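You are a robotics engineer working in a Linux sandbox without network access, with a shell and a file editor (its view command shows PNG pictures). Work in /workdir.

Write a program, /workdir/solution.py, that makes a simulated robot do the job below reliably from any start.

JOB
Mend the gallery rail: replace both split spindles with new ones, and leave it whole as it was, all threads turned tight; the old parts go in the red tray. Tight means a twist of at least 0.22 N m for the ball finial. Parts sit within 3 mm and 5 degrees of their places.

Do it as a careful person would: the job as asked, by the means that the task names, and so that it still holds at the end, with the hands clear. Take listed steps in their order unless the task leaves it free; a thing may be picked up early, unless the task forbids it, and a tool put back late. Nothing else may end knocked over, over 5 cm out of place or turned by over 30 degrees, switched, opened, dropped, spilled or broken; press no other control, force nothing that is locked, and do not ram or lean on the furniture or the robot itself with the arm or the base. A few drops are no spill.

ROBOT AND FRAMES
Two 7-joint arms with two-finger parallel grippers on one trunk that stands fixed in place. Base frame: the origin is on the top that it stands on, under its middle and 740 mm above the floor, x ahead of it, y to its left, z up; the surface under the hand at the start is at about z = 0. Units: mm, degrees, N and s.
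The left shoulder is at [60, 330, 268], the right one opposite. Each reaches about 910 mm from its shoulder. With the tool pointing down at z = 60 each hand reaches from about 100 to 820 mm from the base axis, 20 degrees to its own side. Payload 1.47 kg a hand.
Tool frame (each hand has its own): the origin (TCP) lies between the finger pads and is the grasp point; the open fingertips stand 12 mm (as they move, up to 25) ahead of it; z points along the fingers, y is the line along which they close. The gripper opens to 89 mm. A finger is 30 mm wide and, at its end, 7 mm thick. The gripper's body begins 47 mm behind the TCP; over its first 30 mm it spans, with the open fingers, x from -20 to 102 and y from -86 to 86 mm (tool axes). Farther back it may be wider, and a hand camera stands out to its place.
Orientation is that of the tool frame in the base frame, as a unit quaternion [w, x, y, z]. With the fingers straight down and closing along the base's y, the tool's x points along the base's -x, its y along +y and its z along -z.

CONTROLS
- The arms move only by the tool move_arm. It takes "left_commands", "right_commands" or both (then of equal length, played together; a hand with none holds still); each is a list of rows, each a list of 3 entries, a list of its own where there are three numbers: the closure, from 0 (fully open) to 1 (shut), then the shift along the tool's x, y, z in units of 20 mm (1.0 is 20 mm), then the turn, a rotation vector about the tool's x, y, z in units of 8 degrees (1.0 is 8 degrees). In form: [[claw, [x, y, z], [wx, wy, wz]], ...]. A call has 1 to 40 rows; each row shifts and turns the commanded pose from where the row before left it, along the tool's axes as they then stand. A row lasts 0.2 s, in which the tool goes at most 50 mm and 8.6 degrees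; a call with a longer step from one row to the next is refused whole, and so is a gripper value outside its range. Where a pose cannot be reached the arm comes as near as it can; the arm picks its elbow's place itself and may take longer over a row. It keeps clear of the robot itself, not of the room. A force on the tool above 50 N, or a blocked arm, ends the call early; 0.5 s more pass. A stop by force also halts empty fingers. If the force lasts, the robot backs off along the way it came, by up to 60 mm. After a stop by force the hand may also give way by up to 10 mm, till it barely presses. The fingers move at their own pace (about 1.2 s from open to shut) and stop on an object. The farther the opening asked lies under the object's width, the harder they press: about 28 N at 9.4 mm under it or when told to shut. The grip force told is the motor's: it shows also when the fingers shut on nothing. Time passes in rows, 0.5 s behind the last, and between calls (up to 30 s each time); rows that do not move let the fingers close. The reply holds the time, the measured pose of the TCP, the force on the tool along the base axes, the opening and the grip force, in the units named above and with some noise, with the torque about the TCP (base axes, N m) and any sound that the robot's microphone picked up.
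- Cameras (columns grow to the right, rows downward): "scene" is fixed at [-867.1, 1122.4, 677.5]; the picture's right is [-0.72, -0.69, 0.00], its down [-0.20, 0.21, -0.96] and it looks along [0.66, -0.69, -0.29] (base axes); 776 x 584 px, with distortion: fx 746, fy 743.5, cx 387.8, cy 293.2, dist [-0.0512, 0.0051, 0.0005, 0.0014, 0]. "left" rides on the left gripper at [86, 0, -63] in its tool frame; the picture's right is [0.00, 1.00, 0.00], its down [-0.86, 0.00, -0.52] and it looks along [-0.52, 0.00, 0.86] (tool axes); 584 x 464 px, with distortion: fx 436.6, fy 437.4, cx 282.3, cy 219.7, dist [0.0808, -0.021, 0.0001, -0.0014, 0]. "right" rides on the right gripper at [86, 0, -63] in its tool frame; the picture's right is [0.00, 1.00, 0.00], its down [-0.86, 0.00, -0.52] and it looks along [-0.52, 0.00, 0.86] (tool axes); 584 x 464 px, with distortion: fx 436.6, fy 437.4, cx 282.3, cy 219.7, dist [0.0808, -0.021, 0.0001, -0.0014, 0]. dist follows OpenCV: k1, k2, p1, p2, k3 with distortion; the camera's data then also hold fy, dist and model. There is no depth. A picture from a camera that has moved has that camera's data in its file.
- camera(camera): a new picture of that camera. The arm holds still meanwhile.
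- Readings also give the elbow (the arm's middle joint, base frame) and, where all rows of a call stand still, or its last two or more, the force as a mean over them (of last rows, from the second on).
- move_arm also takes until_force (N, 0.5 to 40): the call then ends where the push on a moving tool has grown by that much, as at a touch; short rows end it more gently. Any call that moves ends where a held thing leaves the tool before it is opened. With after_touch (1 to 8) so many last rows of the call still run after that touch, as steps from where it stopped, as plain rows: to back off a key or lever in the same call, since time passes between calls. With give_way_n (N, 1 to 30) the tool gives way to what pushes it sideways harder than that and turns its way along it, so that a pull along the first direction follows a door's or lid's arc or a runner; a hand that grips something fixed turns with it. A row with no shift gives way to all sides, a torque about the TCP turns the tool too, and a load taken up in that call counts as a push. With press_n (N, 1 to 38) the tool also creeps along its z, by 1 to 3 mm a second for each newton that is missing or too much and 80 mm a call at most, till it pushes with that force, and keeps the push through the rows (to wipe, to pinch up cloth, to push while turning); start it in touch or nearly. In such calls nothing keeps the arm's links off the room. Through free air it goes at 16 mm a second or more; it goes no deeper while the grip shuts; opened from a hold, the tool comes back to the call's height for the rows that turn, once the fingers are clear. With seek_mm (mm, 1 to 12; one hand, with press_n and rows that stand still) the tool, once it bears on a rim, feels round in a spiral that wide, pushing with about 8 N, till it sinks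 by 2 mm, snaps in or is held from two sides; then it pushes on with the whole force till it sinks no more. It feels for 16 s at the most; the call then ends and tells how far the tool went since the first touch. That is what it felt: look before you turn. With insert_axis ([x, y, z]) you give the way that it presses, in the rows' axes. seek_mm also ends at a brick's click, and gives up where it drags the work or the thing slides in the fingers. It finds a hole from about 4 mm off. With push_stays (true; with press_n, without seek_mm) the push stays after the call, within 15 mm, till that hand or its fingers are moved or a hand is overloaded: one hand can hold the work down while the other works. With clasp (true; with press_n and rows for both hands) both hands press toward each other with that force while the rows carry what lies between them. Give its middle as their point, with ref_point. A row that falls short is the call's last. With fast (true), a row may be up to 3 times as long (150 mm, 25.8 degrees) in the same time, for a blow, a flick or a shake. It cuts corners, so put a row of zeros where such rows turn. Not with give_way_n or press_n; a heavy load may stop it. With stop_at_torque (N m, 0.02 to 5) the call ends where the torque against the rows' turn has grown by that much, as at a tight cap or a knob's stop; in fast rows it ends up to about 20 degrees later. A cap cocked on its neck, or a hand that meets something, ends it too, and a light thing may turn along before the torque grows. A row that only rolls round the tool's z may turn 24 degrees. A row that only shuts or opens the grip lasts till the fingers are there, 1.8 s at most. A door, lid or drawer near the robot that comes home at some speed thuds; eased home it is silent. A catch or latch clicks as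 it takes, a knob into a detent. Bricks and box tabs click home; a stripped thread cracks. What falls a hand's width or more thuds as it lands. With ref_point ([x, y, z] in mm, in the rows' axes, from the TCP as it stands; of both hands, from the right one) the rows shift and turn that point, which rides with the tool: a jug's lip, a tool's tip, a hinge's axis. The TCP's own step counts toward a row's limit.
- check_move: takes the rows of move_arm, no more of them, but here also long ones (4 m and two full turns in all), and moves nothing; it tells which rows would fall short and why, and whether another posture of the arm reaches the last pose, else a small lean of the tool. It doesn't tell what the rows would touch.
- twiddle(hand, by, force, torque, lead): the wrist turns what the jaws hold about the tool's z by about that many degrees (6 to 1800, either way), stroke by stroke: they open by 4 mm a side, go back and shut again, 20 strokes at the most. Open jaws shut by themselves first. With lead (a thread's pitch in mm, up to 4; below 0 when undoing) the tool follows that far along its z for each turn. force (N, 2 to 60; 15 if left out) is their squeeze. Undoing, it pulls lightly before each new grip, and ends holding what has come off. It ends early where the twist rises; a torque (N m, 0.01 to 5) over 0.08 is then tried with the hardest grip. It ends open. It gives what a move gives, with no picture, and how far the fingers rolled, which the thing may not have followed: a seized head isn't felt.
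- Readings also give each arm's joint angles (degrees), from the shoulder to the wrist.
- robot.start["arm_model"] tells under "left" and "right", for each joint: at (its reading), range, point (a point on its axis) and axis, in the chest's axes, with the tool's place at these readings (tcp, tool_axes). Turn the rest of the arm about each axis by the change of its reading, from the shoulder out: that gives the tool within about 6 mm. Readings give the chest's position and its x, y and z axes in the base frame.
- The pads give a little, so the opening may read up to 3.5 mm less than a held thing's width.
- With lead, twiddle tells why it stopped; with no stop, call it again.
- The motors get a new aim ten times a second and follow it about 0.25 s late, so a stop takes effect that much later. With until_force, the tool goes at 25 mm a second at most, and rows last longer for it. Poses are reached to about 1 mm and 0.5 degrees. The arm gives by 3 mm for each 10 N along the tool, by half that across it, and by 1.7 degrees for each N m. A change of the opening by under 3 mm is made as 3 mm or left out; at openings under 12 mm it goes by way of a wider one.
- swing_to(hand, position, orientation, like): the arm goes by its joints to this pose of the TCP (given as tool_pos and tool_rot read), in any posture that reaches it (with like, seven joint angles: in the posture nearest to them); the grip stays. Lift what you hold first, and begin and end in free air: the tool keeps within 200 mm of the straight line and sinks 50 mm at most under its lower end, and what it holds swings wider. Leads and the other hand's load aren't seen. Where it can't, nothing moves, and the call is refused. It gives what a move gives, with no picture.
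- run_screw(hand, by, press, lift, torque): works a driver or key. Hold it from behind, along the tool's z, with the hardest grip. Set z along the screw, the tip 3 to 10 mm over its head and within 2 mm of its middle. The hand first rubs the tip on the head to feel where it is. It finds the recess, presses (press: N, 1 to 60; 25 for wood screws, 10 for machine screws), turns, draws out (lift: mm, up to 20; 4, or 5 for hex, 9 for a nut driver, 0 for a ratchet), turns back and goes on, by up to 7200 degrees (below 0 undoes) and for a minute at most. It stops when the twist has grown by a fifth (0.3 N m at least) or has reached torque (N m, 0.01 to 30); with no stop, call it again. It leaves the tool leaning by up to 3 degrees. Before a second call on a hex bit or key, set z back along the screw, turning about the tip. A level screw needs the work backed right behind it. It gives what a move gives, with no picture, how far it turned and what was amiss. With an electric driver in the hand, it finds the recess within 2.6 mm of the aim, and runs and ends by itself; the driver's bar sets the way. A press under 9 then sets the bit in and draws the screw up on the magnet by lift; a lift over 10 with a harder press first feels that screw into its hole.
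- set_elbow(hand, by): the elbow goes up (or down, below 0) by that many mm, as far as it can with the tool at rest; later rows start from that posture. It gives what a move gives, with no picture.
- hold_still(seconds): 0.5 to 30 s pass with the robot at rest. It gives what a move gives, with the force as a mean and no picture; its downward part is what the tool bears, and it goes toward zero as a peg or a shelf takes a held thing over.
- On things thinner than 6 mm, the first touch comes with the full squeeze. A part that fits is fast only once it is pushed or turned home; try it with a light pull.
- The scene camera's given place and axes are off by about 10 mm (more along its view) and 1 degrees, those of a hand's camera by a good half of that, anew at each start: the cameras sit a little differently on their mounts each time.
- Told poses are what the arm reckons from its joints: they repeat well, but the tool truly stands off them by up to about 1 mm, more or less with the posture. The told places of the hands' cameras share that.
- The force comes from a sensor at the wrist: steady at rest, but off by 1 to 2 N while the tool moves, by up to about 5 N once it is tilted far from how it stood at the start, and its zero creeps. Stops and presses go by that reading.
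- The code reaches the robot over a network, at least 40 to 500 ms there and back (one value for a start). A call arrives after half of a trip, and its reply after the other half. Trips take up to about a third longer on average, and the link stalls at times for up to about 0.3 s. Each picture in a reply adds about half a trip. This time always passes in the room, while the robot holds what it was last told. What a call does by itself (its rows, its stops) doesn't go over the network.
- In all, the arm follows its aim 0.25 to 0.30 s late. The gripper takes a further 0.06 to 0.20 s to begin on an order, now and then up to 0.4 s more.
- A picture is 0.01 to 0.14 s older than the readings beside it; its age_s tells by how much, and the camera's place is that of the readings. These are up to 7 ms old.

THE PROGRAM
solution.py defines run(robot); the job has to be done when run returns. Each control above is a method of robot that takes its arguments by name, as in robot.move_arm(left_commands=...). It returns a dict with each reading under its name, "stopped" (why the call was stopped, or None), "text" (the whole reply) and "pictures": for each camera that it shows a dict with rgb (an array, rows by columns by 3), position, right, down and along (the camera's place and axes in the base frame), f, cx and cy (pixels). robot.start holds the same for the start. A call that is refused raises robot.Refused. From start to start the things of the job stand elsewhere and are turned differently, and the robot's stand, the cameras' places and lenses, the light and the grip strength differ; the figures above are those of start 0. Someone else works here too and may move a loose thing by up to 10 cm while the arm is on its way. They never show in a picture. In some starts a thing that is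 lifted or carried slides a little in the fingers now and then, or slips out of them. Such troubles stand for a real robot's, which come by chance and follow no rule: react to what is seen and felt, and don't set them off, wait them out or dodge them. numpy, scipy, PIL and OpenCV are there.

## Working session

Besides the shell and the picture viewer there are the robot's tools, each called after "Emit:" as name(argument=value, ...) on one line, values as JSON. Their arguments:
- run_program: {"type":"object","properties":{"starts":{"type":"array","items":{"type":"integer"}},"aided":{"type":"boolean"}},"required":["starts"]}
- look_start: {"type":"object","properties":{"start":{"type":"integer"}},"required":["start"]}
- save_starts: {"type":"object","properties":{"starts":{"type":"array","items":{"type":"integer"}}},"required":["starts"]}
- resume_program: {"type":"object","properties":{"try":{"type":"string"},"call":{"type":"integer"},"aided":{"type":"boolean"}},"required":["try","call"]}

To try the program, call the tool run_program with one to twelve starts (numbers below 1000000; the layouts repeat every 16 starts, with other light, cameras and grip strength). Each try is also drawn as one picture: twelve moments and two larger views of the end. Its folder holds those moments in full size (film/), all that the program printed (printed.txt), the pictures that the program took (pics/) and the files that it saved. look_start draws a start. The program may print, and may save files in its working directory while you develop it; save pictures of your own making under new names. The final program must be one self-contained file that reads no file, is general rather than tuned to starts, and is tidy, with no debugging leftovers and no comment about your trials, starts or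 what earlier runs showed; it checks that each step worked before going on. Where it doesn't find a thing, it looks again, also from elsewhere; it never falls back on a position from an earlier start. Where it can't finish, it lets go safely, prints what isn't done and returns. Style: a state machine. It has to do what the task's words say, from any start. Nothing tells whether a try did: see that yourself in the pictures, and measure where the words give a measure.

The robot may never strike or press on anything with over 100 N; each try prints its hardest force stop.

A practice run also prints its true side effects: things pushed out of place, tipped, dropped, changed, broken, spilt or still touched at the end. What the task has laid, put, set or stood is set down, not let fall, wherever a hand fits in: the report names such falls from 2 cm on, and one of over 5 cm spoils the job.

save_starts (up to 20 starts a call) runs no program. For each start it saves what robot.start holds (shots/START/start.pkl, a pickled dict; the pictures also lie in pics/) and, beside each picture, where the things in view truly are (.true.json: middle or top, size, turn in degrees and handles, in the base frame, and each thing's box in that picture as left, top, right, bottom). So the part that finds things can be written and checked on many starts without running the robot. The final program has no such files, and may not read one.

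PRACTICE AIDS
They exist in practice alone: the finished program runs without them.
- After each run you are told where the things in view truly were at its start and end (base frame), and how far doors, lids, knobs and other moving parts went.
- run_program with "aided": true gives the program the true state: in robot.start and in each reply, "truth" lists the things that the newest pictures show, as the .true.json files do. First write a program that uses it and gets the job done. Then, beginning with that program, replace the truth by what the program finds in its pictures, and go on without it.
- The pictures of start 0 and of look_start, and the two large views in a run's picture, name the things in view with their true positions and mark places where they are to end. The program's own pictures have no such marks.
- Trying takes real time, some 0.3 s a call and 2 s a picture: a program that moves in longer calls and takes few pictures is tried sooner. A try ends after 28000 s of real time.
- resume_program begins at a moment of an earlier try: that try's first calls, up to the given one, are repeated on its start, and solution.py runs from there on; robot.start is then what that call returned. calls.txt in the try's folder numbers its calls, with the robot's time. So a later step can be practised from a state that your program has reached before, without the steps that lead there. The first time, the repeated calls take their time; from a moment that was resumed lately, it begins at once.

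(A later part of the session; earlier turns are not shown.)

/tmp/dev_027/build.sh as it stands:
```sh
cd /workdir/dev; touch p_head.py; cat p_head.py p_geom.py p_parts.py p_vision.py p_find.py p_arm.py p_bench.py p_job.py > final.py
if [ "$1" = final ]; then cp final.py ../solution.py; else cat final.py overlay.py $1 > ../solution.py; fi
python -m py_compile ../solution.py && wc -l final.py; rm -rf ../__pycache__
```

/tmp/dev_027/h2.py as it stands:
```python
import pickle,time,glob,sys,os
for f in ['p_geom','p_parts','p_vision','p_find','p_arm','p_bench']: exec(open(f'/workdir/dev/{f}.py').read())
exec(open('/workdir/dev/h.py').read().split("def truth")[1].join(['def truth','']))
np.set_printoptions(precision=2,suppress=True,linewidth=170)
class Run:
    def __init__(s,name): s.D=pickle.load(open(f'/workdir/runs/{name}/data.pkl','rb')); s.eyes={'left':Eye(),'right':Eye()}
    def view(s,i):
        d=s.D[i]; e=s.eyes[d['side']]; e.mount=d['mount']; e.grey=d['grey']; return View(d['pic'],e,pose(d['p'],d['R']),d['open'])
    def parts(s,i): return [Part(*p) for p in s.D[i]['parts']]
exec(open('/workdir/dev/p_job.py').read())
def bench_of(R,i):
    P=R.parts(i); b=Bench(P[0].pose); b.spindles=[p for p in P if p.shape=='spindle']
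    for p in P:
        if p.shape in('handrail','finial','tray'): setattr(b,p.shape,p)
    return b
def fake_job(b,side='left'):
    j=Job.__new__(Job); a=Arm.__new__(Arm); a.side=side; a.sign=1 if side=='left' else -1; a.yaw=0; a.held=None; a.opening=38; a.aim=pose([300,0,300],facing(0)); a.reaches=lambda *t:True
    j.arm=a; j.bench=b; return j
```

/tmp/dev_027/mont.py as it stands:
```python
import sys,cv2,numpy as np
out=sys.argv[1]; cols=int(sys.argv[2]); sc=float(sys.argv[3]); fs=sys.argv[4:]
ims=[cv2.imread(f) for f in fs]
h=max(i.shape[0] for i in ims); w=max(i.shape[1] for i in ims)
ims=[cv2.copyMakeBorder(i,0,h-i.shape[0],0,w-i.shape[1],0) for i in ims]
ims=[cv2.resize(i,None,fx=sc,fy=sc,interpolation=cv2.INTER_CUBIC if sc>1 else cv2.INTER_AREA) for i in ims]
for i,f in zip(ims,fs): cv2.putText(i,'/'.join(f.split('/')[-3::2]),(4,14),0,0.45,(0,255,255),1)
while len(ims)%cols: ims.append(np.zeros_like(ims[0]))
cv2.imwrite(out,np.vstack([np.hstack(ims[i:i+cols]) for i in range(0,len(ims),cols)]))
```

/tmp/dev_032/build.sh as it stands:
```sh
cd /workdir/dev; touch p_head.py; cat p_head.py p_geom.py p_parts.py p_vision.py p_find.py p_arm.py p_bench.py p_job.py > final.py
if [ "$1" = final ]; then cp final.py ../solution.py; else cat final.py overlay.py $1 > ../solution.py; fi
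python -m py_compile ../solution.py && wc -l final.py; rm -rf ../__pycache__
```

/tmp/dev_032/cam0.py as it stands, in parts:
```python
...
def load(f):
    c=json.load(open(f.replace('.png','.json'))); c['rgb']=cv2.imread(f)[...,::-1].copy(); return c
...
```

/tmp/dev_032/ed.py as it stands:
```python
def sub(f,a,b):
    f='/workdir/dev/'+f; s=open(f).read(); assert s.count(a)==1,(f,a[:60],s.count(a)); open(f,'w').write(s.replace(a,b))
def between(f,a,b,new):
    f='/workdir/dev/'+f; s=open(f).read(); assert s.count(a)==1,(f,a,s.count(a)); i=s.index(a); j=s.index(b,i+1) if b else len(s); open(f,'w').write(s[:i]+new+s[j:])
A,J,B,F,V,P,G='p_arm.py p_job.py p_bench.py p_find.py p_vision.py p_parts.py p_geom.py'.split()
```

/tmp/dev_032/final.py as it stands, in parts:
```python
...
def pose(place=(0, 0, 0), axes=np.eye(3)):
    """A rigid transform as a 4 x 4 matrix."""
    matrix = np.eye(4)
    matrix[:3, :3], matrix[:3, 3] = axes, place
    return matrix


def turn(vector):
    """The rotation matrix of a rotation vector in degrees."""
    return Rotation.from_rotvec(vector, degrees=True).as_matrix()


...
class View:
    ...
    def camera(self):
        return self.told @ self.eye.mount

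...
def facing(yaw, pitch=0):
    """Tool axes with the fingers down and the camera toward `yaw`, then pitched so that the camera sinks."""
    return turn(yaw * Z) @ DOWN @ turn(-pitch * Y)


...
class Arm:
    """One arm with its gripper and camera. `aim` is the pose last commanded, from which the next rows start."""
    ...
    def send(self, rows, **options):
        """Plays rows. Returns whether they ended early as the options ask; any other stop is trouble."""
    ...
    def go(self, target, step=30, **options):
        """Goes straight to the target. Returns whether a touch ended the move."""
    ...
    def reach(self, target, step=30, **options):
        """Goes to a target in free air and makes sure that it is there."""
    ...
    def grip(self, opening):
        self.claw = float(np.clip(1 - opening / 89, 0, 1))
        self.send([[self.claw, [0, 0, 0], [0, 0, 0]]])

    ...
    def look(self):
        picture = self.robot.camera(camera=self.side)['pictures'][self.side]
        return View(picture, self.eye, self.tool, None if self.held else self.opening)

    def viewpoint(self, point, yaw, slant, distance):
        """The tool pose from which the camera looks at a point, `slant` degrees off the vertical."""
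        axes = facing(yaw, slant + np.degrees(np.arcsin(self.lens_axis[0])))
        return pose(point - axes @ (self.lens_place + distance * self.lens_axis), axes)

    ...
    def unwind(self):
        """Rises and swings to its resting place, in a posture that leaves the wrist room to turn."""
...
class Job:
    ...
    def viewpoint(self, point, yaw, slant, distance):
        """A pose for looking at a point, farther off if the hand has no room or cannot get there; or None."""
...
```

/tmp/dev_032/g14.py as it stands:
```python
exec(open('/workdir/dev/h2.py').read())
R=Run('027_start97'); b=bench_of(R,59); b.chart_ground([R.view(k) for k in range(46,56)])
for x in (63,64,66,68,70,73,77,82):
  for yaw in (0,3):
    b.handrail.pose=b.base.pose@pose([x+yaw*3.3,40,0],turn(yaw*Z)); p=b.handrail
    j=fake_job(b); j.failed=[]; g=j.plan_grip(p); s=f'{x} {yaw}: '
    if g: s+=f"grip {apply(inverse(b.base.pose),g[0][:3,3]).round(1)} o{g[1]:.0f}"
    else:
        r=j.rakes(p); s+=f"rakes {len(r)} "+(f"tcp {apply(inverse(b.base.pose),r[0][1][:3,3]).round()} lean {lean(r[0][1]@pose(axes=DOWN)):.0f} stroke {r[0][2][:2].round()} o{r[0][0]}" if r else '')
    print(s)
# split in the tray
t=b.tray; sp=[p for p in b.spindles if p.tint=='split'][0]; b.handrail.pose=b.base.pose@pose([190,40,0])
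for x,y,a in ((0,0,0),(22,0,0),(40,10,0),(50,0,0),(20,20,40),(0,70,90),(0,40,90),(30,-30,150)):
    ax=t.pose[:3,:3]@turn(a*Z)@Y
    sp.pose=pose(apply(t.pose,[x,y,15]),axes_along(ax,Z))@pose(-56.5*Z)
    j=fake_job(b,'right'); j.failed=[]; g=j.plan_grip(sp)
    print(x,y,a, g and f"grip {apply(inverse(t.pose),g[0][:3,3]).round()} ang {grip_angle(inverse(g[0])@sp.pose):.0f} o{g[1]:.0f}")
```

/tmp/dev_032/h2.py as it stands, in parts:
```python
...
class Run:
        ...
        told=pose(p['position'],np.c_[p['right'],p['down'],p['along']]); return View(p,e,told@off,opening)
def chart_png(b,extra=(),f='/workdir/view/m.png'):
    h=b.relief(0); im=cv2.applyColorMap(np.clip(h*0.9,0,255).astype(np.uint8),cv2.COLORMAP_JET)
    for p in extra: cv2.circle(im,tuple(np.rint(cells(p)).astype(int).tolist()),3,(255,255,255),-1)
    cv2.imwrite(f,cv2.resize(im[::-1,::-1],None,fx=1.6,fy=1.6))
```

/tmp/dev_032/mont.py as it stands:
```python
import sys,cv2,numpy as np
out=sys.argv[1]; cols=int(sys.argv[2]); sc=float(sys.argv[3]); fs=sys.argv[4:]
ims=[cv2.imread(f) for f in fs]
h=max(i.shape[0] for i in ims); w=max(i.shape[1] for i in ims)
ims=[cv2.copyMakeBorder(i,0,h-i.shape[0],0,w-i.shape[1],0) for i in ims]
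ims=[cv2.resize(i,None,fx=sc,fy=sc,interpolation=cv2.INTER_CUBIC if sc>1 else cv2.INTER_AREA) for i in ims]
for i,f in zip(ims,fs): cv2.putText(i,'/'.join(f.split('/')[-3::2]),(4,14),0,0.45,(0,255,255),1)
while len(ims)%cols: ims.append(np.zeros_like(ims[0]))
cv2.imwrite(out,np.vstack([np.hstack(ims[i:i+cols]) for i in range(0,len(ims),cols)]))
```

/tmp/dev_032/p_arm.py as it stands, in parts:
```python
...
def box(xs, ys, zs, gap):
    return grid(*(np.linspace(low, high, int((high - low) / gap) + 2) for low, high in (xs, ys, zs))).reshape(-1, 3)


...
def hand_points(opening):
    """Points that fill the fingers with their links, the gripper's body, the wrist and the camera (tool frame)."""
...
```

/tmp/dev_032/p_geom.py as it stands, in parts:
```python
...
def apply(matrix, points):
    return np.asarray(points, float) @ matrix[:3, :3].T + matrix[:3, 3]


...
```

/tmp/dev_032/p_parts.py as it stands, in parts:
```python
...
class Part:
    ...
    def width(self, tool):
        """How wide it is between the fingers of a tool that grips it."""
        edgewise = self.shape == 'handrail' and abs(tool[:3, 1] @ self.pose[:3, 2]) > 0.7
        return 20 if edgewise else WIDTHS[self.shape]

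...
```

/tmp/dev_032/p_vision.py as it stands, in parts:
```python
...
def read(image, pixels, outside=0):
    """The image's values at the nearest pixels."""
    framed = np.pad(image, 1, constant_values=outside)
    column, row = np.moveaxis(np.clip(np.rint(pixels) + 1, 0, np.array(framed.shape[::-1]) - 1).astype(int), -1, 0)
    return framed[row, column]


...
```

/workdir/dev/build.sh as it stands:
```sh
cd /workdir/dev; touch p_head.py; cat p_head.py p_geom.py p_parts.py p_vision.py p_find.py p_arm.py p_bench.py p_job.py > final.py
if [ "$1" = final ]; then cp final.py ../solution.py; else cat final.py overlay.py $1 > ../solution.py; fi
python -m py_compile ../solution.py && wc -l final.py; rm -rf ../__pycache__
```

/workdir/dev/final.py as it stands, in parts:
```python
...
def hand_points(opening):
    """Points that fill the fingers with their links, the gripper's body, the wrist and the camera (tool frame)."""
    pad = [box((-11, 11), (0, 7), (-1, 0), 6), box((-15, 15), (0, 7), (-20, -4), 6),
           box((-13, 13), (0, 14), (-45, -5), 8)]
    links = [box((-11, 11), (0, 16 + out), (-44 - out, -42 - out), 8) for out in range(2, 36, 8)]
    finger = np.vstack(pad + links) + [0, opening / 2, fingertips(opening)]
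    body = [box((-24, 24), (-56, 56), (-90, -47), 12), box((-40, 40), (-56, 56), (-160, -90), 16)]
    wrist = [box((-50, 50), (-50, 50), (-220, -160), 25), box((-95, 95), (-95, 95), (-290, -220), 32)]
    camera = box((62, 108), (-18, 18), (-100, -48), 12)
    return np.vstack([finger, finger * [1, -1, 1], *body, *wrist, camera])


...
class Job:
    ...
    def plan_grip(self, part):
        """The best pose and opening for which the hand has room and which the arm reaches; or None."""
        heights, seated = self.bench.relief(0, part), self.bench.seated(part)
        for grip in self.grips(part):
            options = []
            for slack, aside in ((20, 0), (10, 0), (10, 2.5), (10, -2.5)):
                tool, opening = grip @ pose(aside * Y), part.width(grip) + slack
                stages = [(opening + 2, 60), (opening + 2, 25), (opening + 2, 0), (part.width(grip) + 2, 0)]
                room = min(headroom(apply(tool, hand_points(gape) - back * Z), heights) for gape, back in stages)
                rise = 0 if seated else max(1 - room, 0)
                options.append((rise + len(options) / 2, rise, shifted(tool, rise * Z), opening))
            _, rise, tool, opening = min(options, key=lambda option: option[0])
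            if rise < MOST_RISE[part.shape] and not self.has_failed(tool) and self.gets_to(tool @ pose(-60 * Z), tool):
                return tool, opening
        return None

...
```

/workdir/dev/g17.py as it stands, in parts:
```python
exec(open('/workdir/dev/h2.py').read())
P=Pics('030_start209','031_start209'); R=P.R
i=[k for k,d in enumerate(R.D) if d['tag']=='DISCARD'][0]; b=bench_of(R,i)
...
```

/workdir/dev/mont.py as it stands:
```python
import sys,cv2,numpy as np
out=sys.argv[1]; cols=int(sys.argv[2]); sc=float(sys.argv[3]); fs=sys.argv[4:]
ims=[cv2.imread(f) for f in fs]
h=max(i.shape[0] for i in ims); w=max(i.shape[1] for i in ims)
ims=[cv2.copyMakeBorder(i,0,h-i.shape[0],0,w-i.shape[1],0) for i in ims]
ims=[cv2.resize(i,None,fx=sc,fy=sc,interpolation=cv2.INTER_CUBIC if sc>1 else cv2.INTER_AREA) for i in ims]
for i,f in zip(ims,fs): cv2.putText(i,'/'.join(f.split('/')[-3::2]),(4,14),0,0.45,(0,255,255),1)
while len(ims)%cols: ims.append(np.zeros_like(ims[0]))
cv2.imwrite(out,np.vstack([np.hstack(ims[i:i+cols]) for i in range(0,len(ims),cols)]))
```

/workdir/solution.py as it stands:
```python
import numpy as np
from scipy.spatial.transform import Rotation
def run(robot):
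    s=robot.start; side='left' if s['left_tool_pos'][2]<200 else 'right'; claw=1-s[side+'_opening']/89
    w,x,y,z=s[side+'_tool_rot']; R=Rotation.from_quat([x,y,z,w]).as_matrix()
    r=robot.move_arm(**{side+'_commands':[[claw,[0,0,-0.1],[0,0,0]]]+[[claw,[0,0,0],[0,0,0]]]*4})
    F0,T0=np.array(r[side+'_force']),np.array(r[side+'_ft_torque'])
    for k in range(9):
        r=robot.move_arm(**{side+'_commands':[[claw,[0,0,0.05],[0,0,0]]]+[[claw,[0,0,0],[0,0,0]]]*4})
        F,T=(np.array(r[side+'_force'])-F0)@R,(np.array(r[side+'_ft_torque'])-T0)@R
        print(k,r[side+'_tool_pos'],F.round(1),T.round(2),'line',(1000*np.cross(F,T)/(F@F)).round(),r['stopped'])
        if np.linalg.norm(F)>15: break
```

Emit:
resume_program(try="032_start208", call=436)

```text
start 208: the program ran to its end; ended at 823 s after 10 calls; force stops 0; side effects: scrap tray is still touched; picture: runs/035_start208/film.png
truly, at the start (base frame, mm): turned spindle middle [205.0, 140.0, 67.0], turned -90.0 degrees; turned spindle middle [242.0, 303.0, 65.0], turned -90.0 degrees; turned spindle middle [205.0, 30.0, 67.0], turned -90.0 degrees; turned spindle middle [242.0, 247.0, 65.0], turned -90.0 degrees; turned spindle middle [205.0, -135.0, 67.0], turned -90.0 degrees; turned spindle middle [205.0, -190.0, 67.0], turned -90.0 degrees; handrail middle [205.0, -25.0, 122.0], turned -90.0 degrees; ball finial middle [205.0, -25.0, 157.0], turned -90.0 degrees; split spindle middle [205.0, 85.0, 67.0], turned -90.0 degrees; split spindle middle [205.0, -80.0, 67.0], turned -90.0 degrees; scrap tray top [275.0, -345.0, 4.0], turned -90.0 degrees; rail leaflet middle [522.0, -345.0, 133.0], turned -79.0 degrees; red tray middle [275.0, -345.0, 20.0], turned -90.0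 degrees; gallery rail base middle [205.0, -25.0, 72.0], turned -90.0 degrees
truly, at the end (base frame, mm): turned spindle middle [204.0, 140.0, 67.0], turned -90.0 degrees; turned spindle middle [242.0, 303.0, 65.0], turned -90.0 degrees; turned spindle middle [205.0, 30.0, 67.0], turned -90.0 degrees; turned spindle middle [242.0, 247.0, 65.0], turned -90.0 degrees; turned spindle middle [205.0, -135.0, 67.0], turned -90.0 degrees; turned spindle middle [205.0, -190.0, 67.0], turned -90.0 degrees; handrail middle [395.0, 76.0, 10.0], turned -90.0 degrees; ball finial middle [526.0, 234.0, 25.0], turned -91.0 degrees; split spindle middle [205.0, 85.0, 67.0], turned -90.0 degrees; split spindle middle [364.0, -218.0, 11.0], turned 3.0 degrees; scrap tray top [278.0, -342.0, 4.0], turned -90.0 degrees; red tray middle [278.0, -342.0, 20.0], turned -90.0 degrees; rail leaflet middle [522.0, -345.0, 133.0], turned -79.0 degrees; gallery rail base middle [205.0, -25.0, 72.0], turned -90.0 degrees
0 [366.0, -282.6, 69.6] [ 0.1 -0.  -0.1] [-0.01 -0.03 -0.  ] line [-259.   88. -158.] None
1 [366.0, -282.0, 68.3] [-0.2 -0.2 -0.1] [-0.02 -0.01 -0.  ] line [ -9.  24. -35.] None
2 [366.2, -282.0, 68.2] [ 1.4 -0.7 -2.2] [ 0.03 -0.01  0.02] line [ -4. -11.   1.] None
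3 [366.5, -281.5, 68.1] [ 0.5 -0.7 -2.9] [ 0.06 -0.03  0.01] line [-10. -20.   3.] None
4 [366.8, -280.9, 68.2] [ 2.  -1.6 -5.5] [ 0.11 -0.04  0.05] line [ -8. -19.   3.] None
5 [366.9, -280.7, 68.2] [ 3.2 -1.5 -7.7] [ 0.13 -0.03  0.06] line [ -5. -17.   1.] None
6 [367.2, -280.2, 68.0] [  3.5  -2.  -10.7] [ 0.21 -0.08  0.08] line [ -8. -19.   1.] None
7 [367.3, -280.0, 68.1] [  3.9  -1.8 -10.3] [ 0.19 -0.05  0.08] line [ -5. -18.   1.] None
8 [367.2, -279.8, 67.9] [  4.9  -2.4 -12.7] [ 0.25 -0.08  0.1 ] line [ -7. -19.   1.] None
```

Emit:
resume_program(try="032_start209", call=237)

```text
start 209: the program ran to its end; ended at 578 s after 10 calls; force stops 0; side effects: gallery base is still touched; picture: runs/036_start209/film.png
truly, at the start (base frame, mm): turned spindle middle [205.0, 140.0, 67.0], turned -90.0 degrees; turned spindle middle [242.0, 303.0, 65.0], turned -90.0 degrees; turned spindle middle [205.0, 30.0, 67.0], turned -90.0 degrees; turned spindle middle [242.0, 247.0, 65.0], turned -90.0 degrees; turned spindle middle [205.0, -135.0, 67.0], turned -90.0 degrees; turned spindle middle [205.0, -190.0, 67.0], turned -90.0 degrees; handrail middle [205.0, -25.0, 122.0], turned -90.0 degrees; ball finial middle [205.0, -25.0, 157.0], turned -90.0 degrees; split spindle middle [205.0, 85.0, 67.0], turned -90.0 degrees; split spindle middle [205.0, -80.0, 67.0], turned -90.0 degrees; scrap tray top [275.0, -345.0, 4.0], turned -90.0 degrees; rail leaflet middle [529.0, -299.0, 133.0], turned -94.0 degrees; red tray middle [275.0, -345.0, 20.0], turned -90.0 degrees; gallery rail base middle [205.0, -25.0, 72.0], turned -90.0 degrees
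truly, at the end (base frame, mm): turned spindle middle [205.0, 140.0, 67.0], turned -90.0 degrees; turned spindle middle [242.0, 303.0, 65.0], turned -90.0 degrees; turned spindle middle [205.0, 30.0, 67.0], turned -90.0 degrees; turned spindle middle [242.0, 247.0, 65.0], turned -90.0 degrees; turned spindle middle [205.0, -136.0, 67.0], turned -90.0 degrees; turned spindle middle [205.0, -191.0, 67.0], turned -90.0 degrees; handrail middle [272.0, -3.0, 10.0], turned -89.0 degrees; ball finial middle [523.0, 235.0, 25.0], turned -91.0 degrees; split spindle middle [205.0, 85.0, 67.0], turned -90.0 degrees; split spindle middle [205.0, -81.0, 67.0], turned -90.0 degrees; scrap tray top [275.0, -345.0, 4.0], turned -90.0 degrees; gallery rail base middle [205.0, -25.0, 71.0], turned -90.0 degrees; red tray middle [275.0, -345.0, 20.0], turned -90.0 degrees; rail leaflet middle [529.0, -299.0, 133.0], turned -94.0 degrees
0 [258.2, 5.8, 69.8] [ 0.1 -0.   0.2] [ 0.   -0.02  0.02] line [ 50. -27. -26.] None
1 [258.3, 5.5, 68.8] [ 0.1  0.3 -0. ] [ 0.05 -0.02  0.01] line [  18.  -10. -161.] None
2 [258.2, 5.2, 68.5] [-0.2 -0.4 -2.3] [-0.02 -0.13  0.03] line [-55.  10.   3.] None
3 [258.1, 5.4, 68.5] [-0.3  0.5 -3. ] [ 0.04 -0.14 -0.01] line [-47. -13.   3.] None
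4 [257.8, 5.2, 68.3] [-0.9 -0.3 -4.7] [-0.04 -0.18  0.04] line [-37.  10.   7.] None
5 [257.7, 5.0, 68.1] [-1.3 -0.7 -7.2] [-0.1  -0.27  0.05] line [-37.  14.   5.] None
6 [257.8, 4.9, 68.1] [-1.5 -1.9 -8.4] [-0.19 -0.31  0.1 ] line [-37.  23.   2.] None
7 [257.8, 4.2, 67.6] [ -2.4  -3.2 -11.6] [-0.29 -0.42  0.2 ] line [-36.  25.   1.] None
8 [257.7, 4.3, 67.5] [ -2.5  -2.5 -12.2] [-0.23 -0.44  0.18] line [-37.  20.   3.] None
```

```bash
cd /workdir && cat dev/final.py > solution.py && cat >> solution.py <<'E'

def run(robot):
    import pickle
    L, R = Arm(robot, 'left'), Arm(robot, 'right'); out = []
    for a in (L, R): a.unwind()
    P = np.array([400, 120, 360])
    L.reach(pose(P, facing(0))); L.grip(38)
    axes = turn(-90 * X) @ turn(180 * Z) @ np.eye(3)
    R.reach(R.viewpoint(P + [0, 0, 90], -90, 45, 420))
    R.go(R.viewpoint(P + [0, 0, 80], -90, 88, 330))
    for yaw in (0, -90, -45, -135, -180):
        L.go(pose(P, facing(yaw))); v = R.look(); out.append((L.tool, v.camera, v.rgb, v.focal, v.centre, L.opening))
    pickle.dump(out, open('hand.pkl', 'wb'))
E
```

```text
(no output)
```

Emit:
run_program(starts=[209], aided=true)

```text
start 209: the program crashed; ended at 21 s after 10 calls; force stops 0; side effects: none; picture: runs/037_start209/film.png
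truly, at the start (base frame, mm): turned spindle middle [205.0, 140.0, 67.0], turned -90.0 degrees; turned spindle middle [242.0, 303.0, 65.0], turned -90.0 degrees; turned spindle middle [205.0, 30.0, 67.0], turned -90.0 degrees; turned spindle middle [242.0, 247.0, 65.0], turned -90.0 degrees; turned spindle middle [205.0, -135.0, 67.0], turned -90.0 degrees; turned spindle middle [205.0, -190.0, 67.0], turned -90.0 degrees; handrail middle [205.0, -25.0, 122.0], turned -90.0 degrees; ball finial middle [205.0, -25.0, 157.0], turned -90.0 degrees; split spindle middle [205.0, 85.0, 67.0], turned -90.0 degrees; split spindle middle [205.0, -80.0, 67.0], turned -90.0 degrees; scrap tray top [275.0, -345.0, 4.0], turned -90.0 degrees; rail leaflet middle [529.0, -299.0, 133.0], turned -94.0 degrees; red tray middle [275.0, -345.0, 20.0], turned -90.0 degrees; gallery rail base middle [205.0, -25.0, 72.0], turned -90.0 degrees
truly, at the end (base frame, mm): turned spindle middle [205.0, 140.0, 67.0], turned -90.0 degrees; turned spindle middle [242.0, 303.0, 65.0], turned -90.0 degrees; turned spindle middle [205.0, 30.0, 67.0], turned -90.0 degrees; turned spindle middle [242.0, 247.0, 65.0], turned -90.0 degrees; turned spindle middle [205.0, -135.0, 67.0], turned -90.0 degrees; turned spindle middle [205.0, -190.0, 67.0], turned -90.0 degrees; handrail middle [205.0, -25.0, 122.0], turned -90.0 degrees; ball finial middle [205.0, -25.0, 157.0], turned -90.0 degrees; split spindle middle [205.0, 85.0, 67.0], turned -90.0 degrees; split spindle middle [205.0, -80.0, 67.0], turned -90.0 degrees; scrap tray top [275.0, -345.0, 4.0], turned -90.0 degrees; gallery rail base middle [205.0, -25.0, 72.0], turned -90.0 degrees
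Traceback (most recent call last):
  File "solution.py", line 1564, in run
    R.reach(R.viewpoint(P + [0, 0, 90], -90, 45, 420))
    ~~~~~~~^^^^^^^^^^^^^^^^^^^^^^^^^^^^^^^^^^^^^^^^^^^
  File "solution.py", line 657, in reach
    raise Trouble(f'the {self.side} arm does not reach {target[:3, 3].round()}')
<run_path>.Trouble: the right arm does not reach [401. -79. 707.]
```

```bash
cd /workdir && cat > dev/g20.py <<'E'
exec(open('/workdir/dev/h2.py').read())
D=pickle.load(open(glob.glob('/workdir/runs/037_start209/hand.pkl')[0],'rb'))
mount=[d for d in Run('031_start209').D if d['side']=='right'][-1]['mount']
ims=[]
for k,(tool,cam,rgb,f,c,o) in enumerate(D[:2]):
    cam=cam@mount
    # orthographic-like resampling on the plane through the tool axis that faces the camera
    ax=0 if k==0 else 1
    u,z=np.meshgrid(np.arange(-140,140,0.4),np.arange(-260,40,0.4)); P=np.zeros(u.shape+(3,)); P[...,ax]=u; P[...,2]=z
    loc=apply(inverse(cam)@tool,P); px=(loc[...,:2]/loc[...,2:]*f+c).astype(np.float32)
    im=cv2.remap(np.clip(255*(rgb/255)**0.6,0,255).astype(np.uint8)[...,::-1],px,None,cv2.INTER_CUBIC).copy()
    for t in range(-120,140,20): cv2.line(im,(int((t+140)/0.4),735),(int((t+140)/0.4),750),(0,255,255)); cv2.putText(im,str(t),(int((t+140)/0.4)-12,730),0,0.4,(0,255,255))
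    for t in range(-240,40,20): cv2.line(im,(0,int((t+260)/0.4)),(15,int((t+260)/0.4)),(0,255,255)); cv2.putText(im,str(t),(16,int((t+260)/0.4)+4),0,0.4,(0,255,255))
    for p in hand_points(o): cv2.circle(im,(int((p[ax]+140)/0.4),int((p[2]+260)/0.4)),1,(0,0,255),-1)
    ims.append(im); print(apply(inverse(tool),cam[:3,3]))
cv2.imwrite('/workdir/view/m.png',np.hstack(ims))
E
python dev/g20.py
```

```text
Traceback (most recent call last):
  File "/workdir/dev/g20.py", line 2, in <module>
    D=pickle.load(open(glob.glob('/workdir/runs/037_start209/hand.pkl')[0],'rb'))
                       ~~~~~~~~~~~~~~~~~~~~~~~~~~~~~~~~~~~~~~~~~~~~~~~~^^^
IndexError: list index out of range
```

View /workdir/view/m.png

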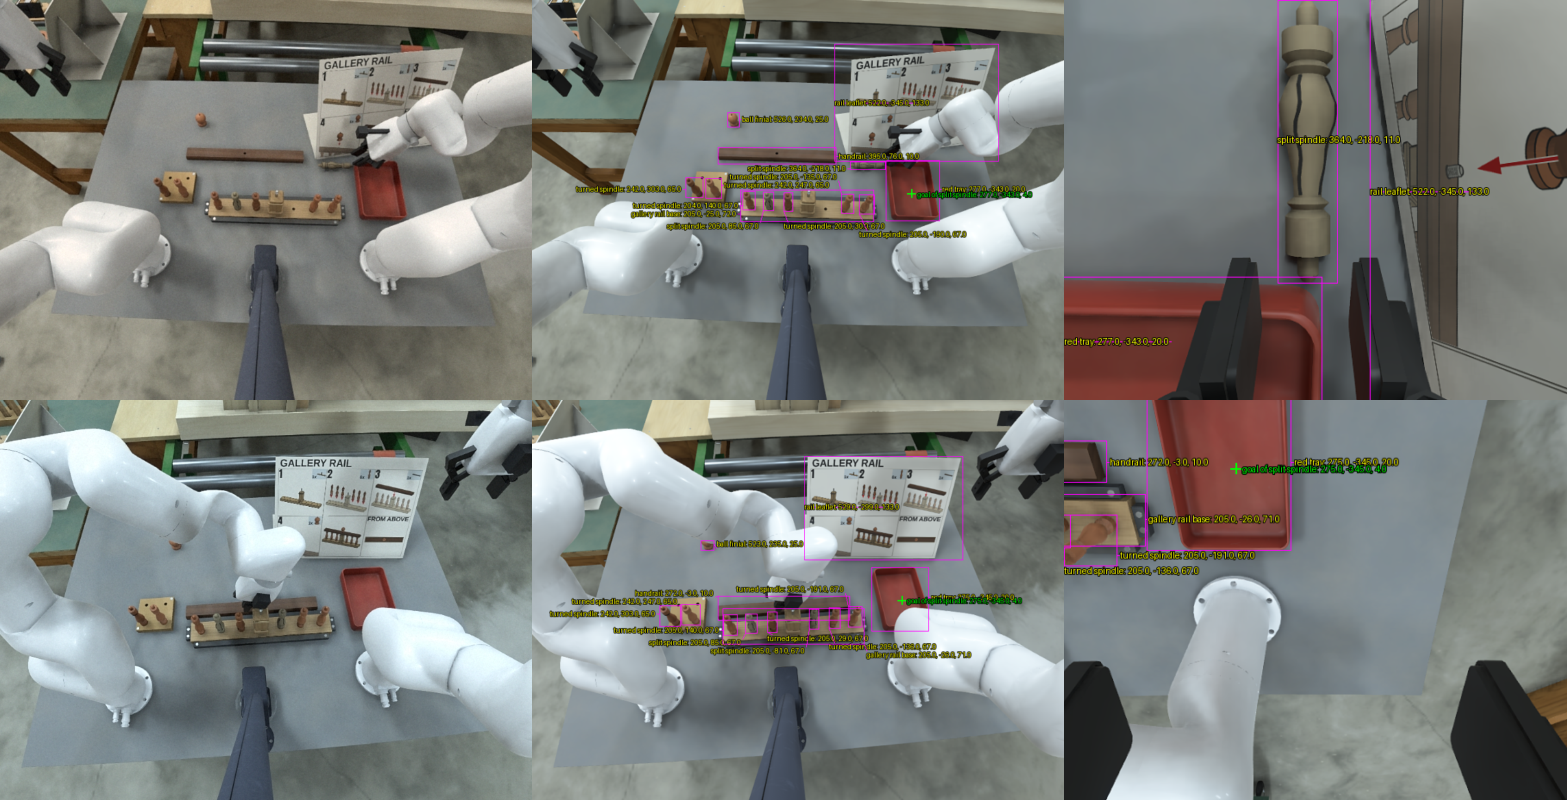

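```bash
cd /workdir && cat dev/final.py > solution.py && cat >> solution.py <<'E'

def run(robot):
    import pickle
    L, R = Arm(robot, 'left'), Arm(robot, 'right'); out = []
    for a in (L, R): a.unwind()
    P = np.array([340, -40, 260]); side = turn(-90 * X) @ facing(0)
    L.go(pose([340, 0, 400], facing(0))); L.go(pose(P, side)); L.grip(38)
    R.go(R.viewpoint(P + [0, 70, 0], 0, 8, 330))
    for roll in (0, 90):
        for k in range(int(roll / 22.5)): L.send([[L.claw, [0, 0, 0], [0, 0, -22.5 / 8]]])
        v = R.look(); out.append((L.tool, v.camera, v.rgb, v.focal, v.centre, L.opening))
    pickle.dump(out, open('hand.pkl', 'wb'))
E
sed -i 's/037_start209/038_start209/' dev/g20.py
```

```text
(no output)
```

Emit:
run_program(starts=[209], aided=true)

```text
start 209: the program ran to its end; ended at 27 s after 14 calls; force stops 0; side effects: none; picture: runs/038_start209/film.png
truly, at the start (base frame, mm): turned spindle middle [205.0, 140.0, 67.0], turned -90.0 degrees; turned spindle middle [242.0, 303.0, 65.0], turned -90.0 degrees; turned spindle middle [205.0, 30.0, 67.0], turned -90.0 degrees; turned spindle middle [242.0, 247.0, 65.0], turned -90.0 degrees; turned spindle middle [205.0, -135.0, 67.0], turned -90.0 degrees; turned spindle middle [205.0, -190.0, 67.0], turned -90.0 degrees; handrail middle [205.0, -25.0, 122.0], turned -90.0 degrees; ball finial middle [205.0, -25.0, 157.0], turned -90.0 degrees; split spindle middle [205.0, 85.0, 67.0], turned -90.0 degrees; split spindle middle [205.0, -80.0, 67.0], turned -90.0 degrees; scrap tray top [275.0, -345.0, 4.0], turned -90.0 degrees; rail leaflet middle [529.0, -299.0, 133.0], turned -94.0 degrees; red tray middle [275.0, -345.0, 20.0], turned -90.0 degrees;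 gallery rail base middle [205.0, -25.0, 72.0], turned -90.0 degrees
truly, at the end (base frame, mm): turned spindle middle [205.0, 140.0, 67.0], turned -90.0 degrees; turned spindle middle [242.0, 303.0, 65.0], turned -90.0 degrees; turned spindle middle [205.0, 30.0, 67.0], turned -90.0 degrees; turned spindle middle [242.0, 247.0, 65.0], turned -90.0 degrees; turned spindle middle [205.0, -135.0, 67.0], turned -90.0 degrees; turned spindle middle [205.0, -190.0, 67.0], turned -90.0 degrees; handrail middle [205.0, -25.0, 122.0], turned -90.0 degrees; ball finial middle [205.0, -25.0, 157.0], turned -90.0 degrees; split spindle middle [205.0, 85.0, 67.0], turned -90.0 degrees; split spindle middle [205.0, -80.0, 67.0], turned -90.0 degrees; scrap tray top [275.0, -345.0, 4.0], turned -90.0 degrees; gallery rail base middle [205.0, -25.0, 72.0], turned -90.0 degrees; rail leaflet middle [529.0, -299.0, 133.0], turned -94.0 degrees; red tray middle [275.0, -345.0, 20.0], turned -90.0 degrees
```

```bash
cd /workdir && python dev/g20.py
```

```text
[ 36.94 321.05 -66.27]
[-320.6    36.2   -66.43]
```

View /workdir/view/m.png

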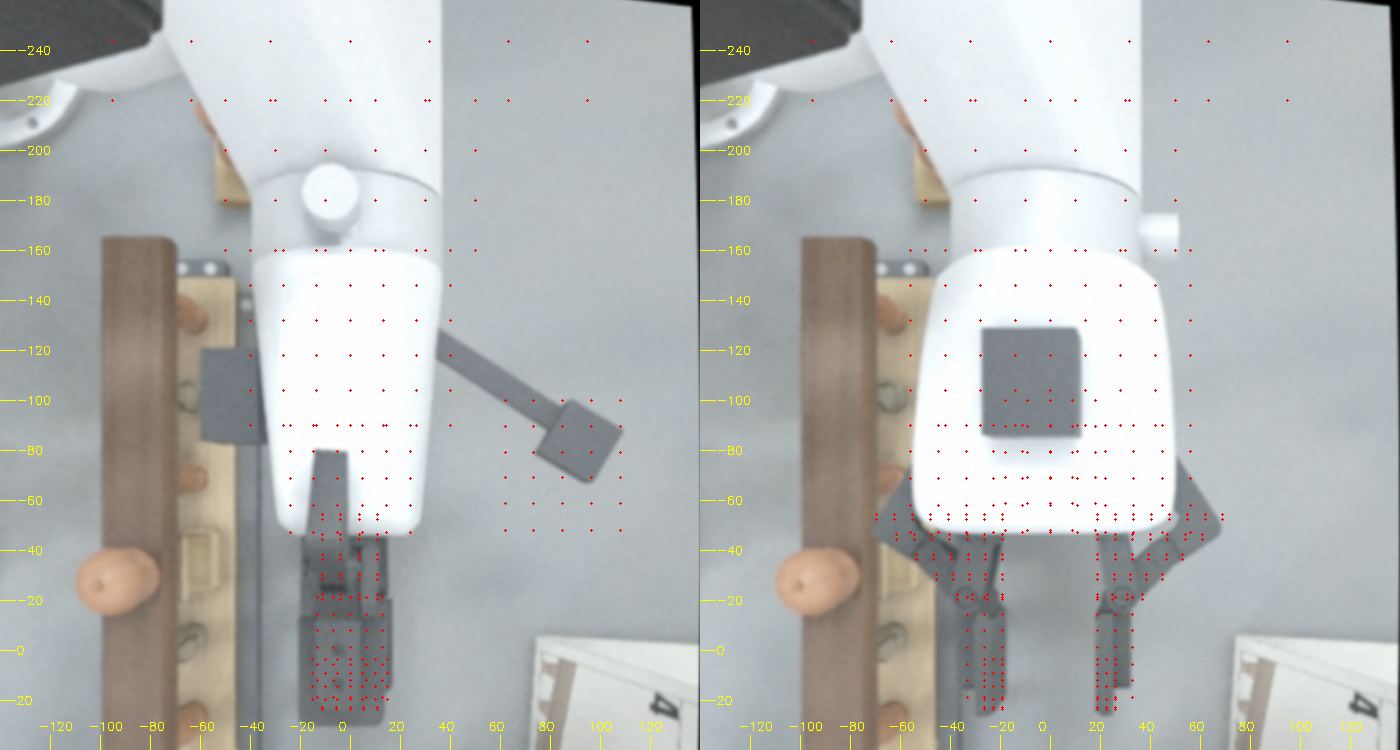

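```bash
cd /workdir && cat dev/final.py > solution.py && cat >> solution.py <<'E'

def run(robot):
    import pickle
    robot.start['pictures'] = {'right': robot.camera(camera='right')['pictures']['right']}
    R = Arm(robot, 'right'); P = np.array([225, 0, 120])
    R.go(R.viewpoint(P, -90, 60, 330)); R.look()
    R.go(R.viewpoint(P, -90, 78, 260)); R.look()
    R.go(R.viewpoint(P, -125, 70, 260)); R.look()
E
```

```text
(no output)
```

Emit:
resume_program(try="032_start209", call=237)

```text
start 209: the program ran to its end; ended at 570 s after 8 calls; force stops 0; side effects: none; picture: runs/039_start209/film.png
truly, at the start (base frame, mm): turned spindle middle [205.0, 140.0, 67.0], turned -90.0 degrees; turned spindle middle [242.0, 303.0, 65.0], turned -90.0 degrees; turned spindle middle [205.0, 30.0, 67.0], turned -90.0 degrees; turned spindle middle [242.0, 247.0, 65.0], turned -90.0 degrees; turned spindle middle [205.0, -135.0, 67.0], turned -90.0 degrees; turned spindle middle [205.0, -190.0, 67.0], turned -90.0 degrees; handrail middle [205.0, -25.0, 122.0], turned -90.0 degrees; ball finial middle [205.0, -25.0, 157.0], turned -90.0 degrees; split spindle middle [205.0, 85.0, 67.0], turned -90.0 degrees; split spindle middle [205.0, -80.0, 67.0], turned -90.0 degrees; scrap tray top [275.0, -345.0, 4.0], turned -90.0 degrees; rail leaflet middle [529.0, -299.0, 133.0], turned -94.0 degrees; red tray middle [275.0, -345.0, 20.0], turned -90.0 degrees; gallery rail base middle [205.0, -25.0, 72.0], turned -90.0 degrees
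truly, at the end (base frame, mm): turned spindle middle [205.0, 140.0, 67.0], turned -90.0 degrees; turned spindle middle [242.0, 303.0, 65.0], turned -90.0 degrees; turned spindle middle [205.0, 30.0, 67.0], turned -90.0 degrees; turned spindle middle [242.0, 247.0, 65.0], turned -90.0 degrees; turned spindle middle [205.0, -136.0, 67.0], turned -90.0 degrees; turned spindle middle [205.0, -191.0, 67.0], turned -90.0 degrees; handrail middle [272.0, -3.0, 10.0], turned -89.0 degrees; ball finial middle [523.0, 235.0, 25.0], turned -91.0 degrees; split spindle middle [205.0, 85.0, 67.0], turned -90.0 degrees; split spindle middle [205.0, -81.0, 67.0], turned -90.0 degrees; scrap tray top [275.0, -345.0, 4.0], turned -90.0 degrees; gallery rail base middle [205.0, -25.0, 72.0], turned -90.0 degrees; red tray middle [275.0, -345.0, 20.0], turned -90.0 degrees; rail leaflet middle [529.0, -299.0, 133.0], turned -94.0 degrees
```

```bash
cd /workdir && python dev/mont.py view/m.png 2 1.0 $(ls runs/039_start209/pics/*right.png | tail -3)
```

```text
(no output)
```

View /workdir/view/m.png

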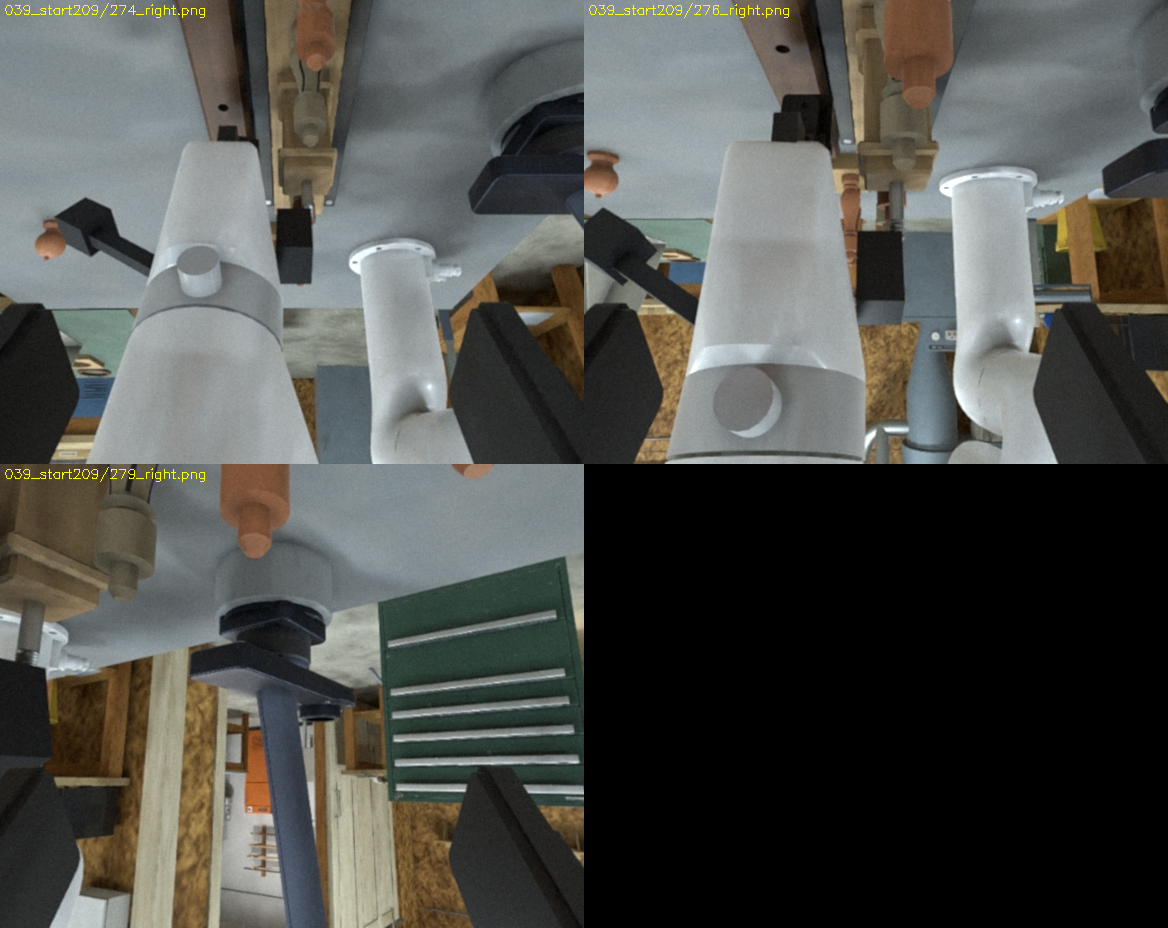

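```bash
cd /workdir && python - <<'E'
exec(open('dev/ed.py').read())
sub(A,'''    body = [box((-24, 24), (-56, 56), (-90, -47), 12), box((-40, 40), (-56, 56), (-160, -90), 16)]
''','''    body = [box((-24, 24), (-56, 56), (-90, -47), 8), box((-40, 40), (-56, 56), (-160, -90), 12),
            box((-60, -30), (-28, 28), (-125, -74), 7)]
''')
sub(A,'''    camera = box((62, 108), (-18, 18), (-100, -48), 12)
    return np.vstack([finger, finger * [1, -1, 1], *body, *wrist, camera])''','''    camera = [box((62, 108), (-18, 18), (-100, -48), 12), box((40, 62), (-6, 6), (-125, -100), 12)]
    return np.vstack([finger, finger * [1, -1, 1], *body, *wrist, *camera])''')
sub(J,'stages = [(opening + 2, 60), (opening + 2, 25), (opening + 2, 0), (part.width(grip) + 2, 0)]','stages = [(opening + 2, back) for back in range(0, 61, 10)] + [(part.width(grip) + 2, 0)]')
E
python - <<'E'
exec(open('/workdir/dev/h2.py').read())
print(len(hand_points(38)))
E
time python dev/g14.py; grep -n swing runs/030_start208/calls.txt; grep -n swing runs/030_start206/calls.txt
```

```text
3496
63 0: rakes 31 tcp [63. 40. 47.] lean 15 stroke [ 17. -10.] o0
63 3: grip [70.7 81.9 38.7] o59
64 0: rakes 32 tcp [39. 40. 44.] lean 30 stroke [34.  0.] o0
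64 3: grip [71.7 81.9 37.6] o49
66 0: grip [68.5 82.  40.3] o49
66 3: grip [76.2 82.1 33.7] o49
68 0: grip [68.  82.  38.7] o59
68 3: grip [78.2 82.1 32.6] o49
70 0: grip [70.  82.  38.7] o59
70 3: grip [80.2 82.1 32.6] o49
73 0: grip [73.  82.  37.6] o49
73 3: grip [85.4 40.1 25. ] o49
77 0: grip [79.5 82.  32.6] o49
77 3: grip [86.9 40.  25. ] o49
82 0: grip [84.5 40.  25. ] o49
82 3: grip [91.9 40.  25. ] o59
0 0 0 grip [ 0. 39. 32.] ang 75 o38
22 0 0 grip [22. 39. 32.] ang 75 o38
40 10 0 None
50 0 0 None
20 20 40 grip [-10.  49.  37.] ang 60 o28
0 70 90 None
0 40 90 grip [-39.  40.  32.] ang 75 o38
30 -30 150 None
2:2 4.8 s swing_to
4:4 9.3 s swing_to
16:16 23.4 s swing_to
27:27 35.8 s swing_to
37:37 49.5 s swing_to
47:47 61.5 s swing_to
182:182 435.8 s swing_to
2:2 5.0 s swing_to
4:4 9.5 s swing_to
16:16 23.2 s swing_to
27:27 36.0 s swing_to
37:37 48.1 s swing_to
47:47 59.6 s swing_to
406:406 729.2 s swing_to
423:423 747.9 s swing_to
real	0m4.963s
user	0m4.669s
sys	0m0.509s
```

```bash
cd /workdir && sed -n 166,184p runs/030_start208/calls.txt | paste - - - -; ls runs/030_start208/pics | grep png | sort -n | sed -n 34,42p | tr '\n' ' '; sed -n 380,392p runs/030_start206/calls.txt | paste - - - -; ls runs/030_start206/pics | grep png | sort -n | awk -F_ '$1>440 && $1<480' | tr '\n' ' '
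```

```text
166 415.4 s check_move	167 416.3 s move_arm	168 417.6 s move_arm	169 419.1 s move_arm
170 419.2 s camera	171 420.2 s move_arm	172 422.6 s move_arm	173 424.1 s move_arm
174 424.2 s camera	175 424.7 s check_move	176 425.5 s move_arm	177 426.8 s move_arm
178 429.1 s move_arm	179 429.9 s move_arm	180 431.4 s move_arm	181 433.7 s move_arm
182 435.8 s swing_to	183 436.0 s check_move	184 438.8 s move_arm	
150_left.png 152_left.png 158_left.png 165_left.png 171_left.png 174_left.png 177_left.png 184_right.png 189_right.png 380 698.8 s move_arm	381 699.0 s camera	382 700.3 s move_arm	383 700.5 s camera
384 701.6 s move_arm	385 704.2 s hold_still	386 707.7 s move_arm	387 708.6 s move_arm
388 710.1 s move_arm	389 710.2 s check_move	390 713.3 s move_arm	391 713.5 s camera
392 713.7 s check_move			
442_left.png 447_right.png 450_right.png 453_right.png 456_right.png 459_right.png 464_left.png 468_left.png 471_left.png 474_left.png 479_left.png 
```

```bash
cd /workdir && A=$(ls runs/030_start208/pics/*.png | sort -t/ -k4 -n | awk -F/ '{split($4,a,"_"); if (a[1]>190 && a[1]<240) print}' | head -6); B=$(ls runs/030_start206/pics/*.png | sort -t/ -k4 -n | awk -F/ '{split($4,a,"_"); if (a[1]>418 && a[1]<434) print}' | head -3); python dev/mont.py view/m.png 3 0.7 $A $B
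```

```text
(no output)
```

View /workdir/view/m.png

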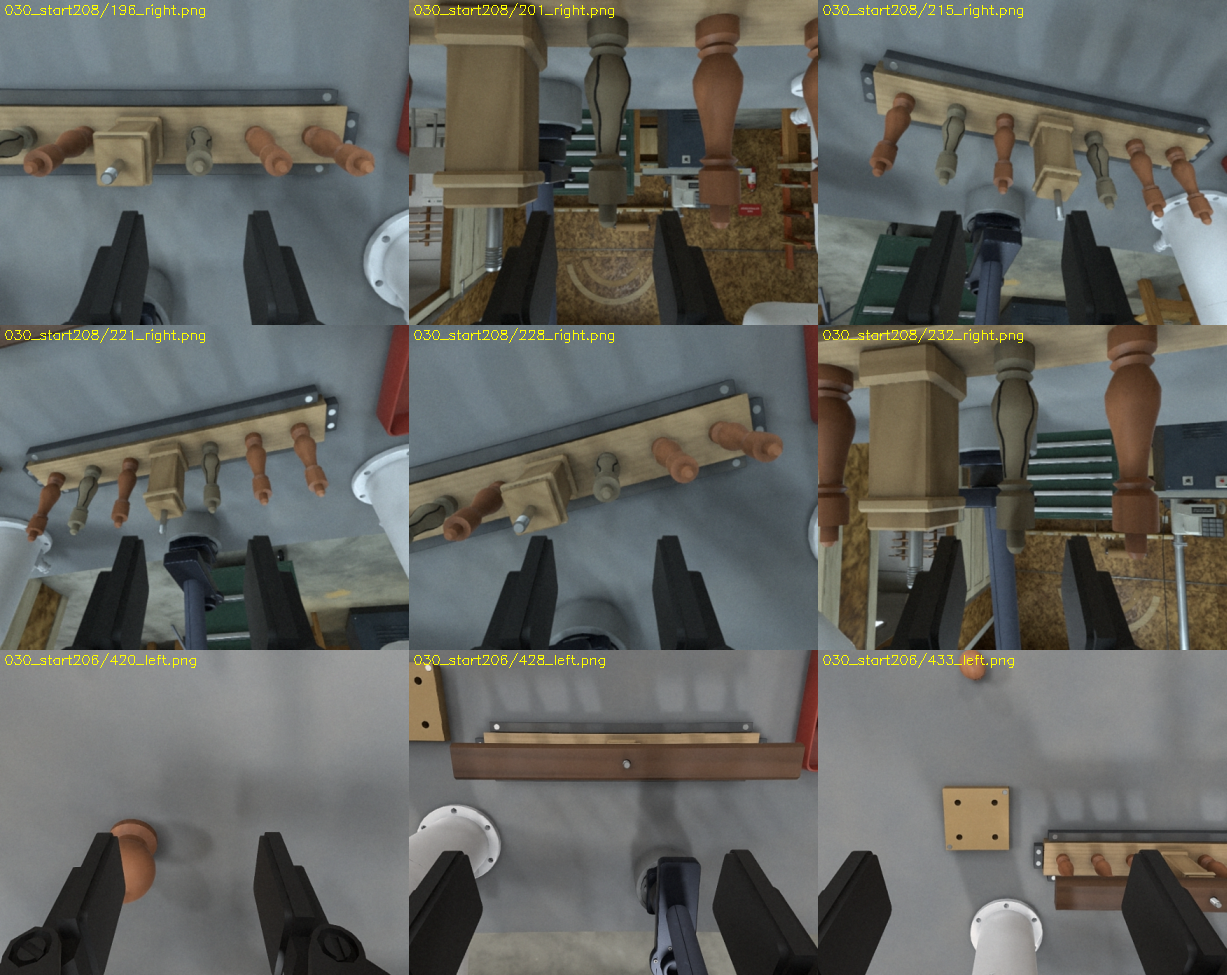

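```bash
cd /workdir && sh dev/build.sh inj.py
```

```text
1556 final.py
```

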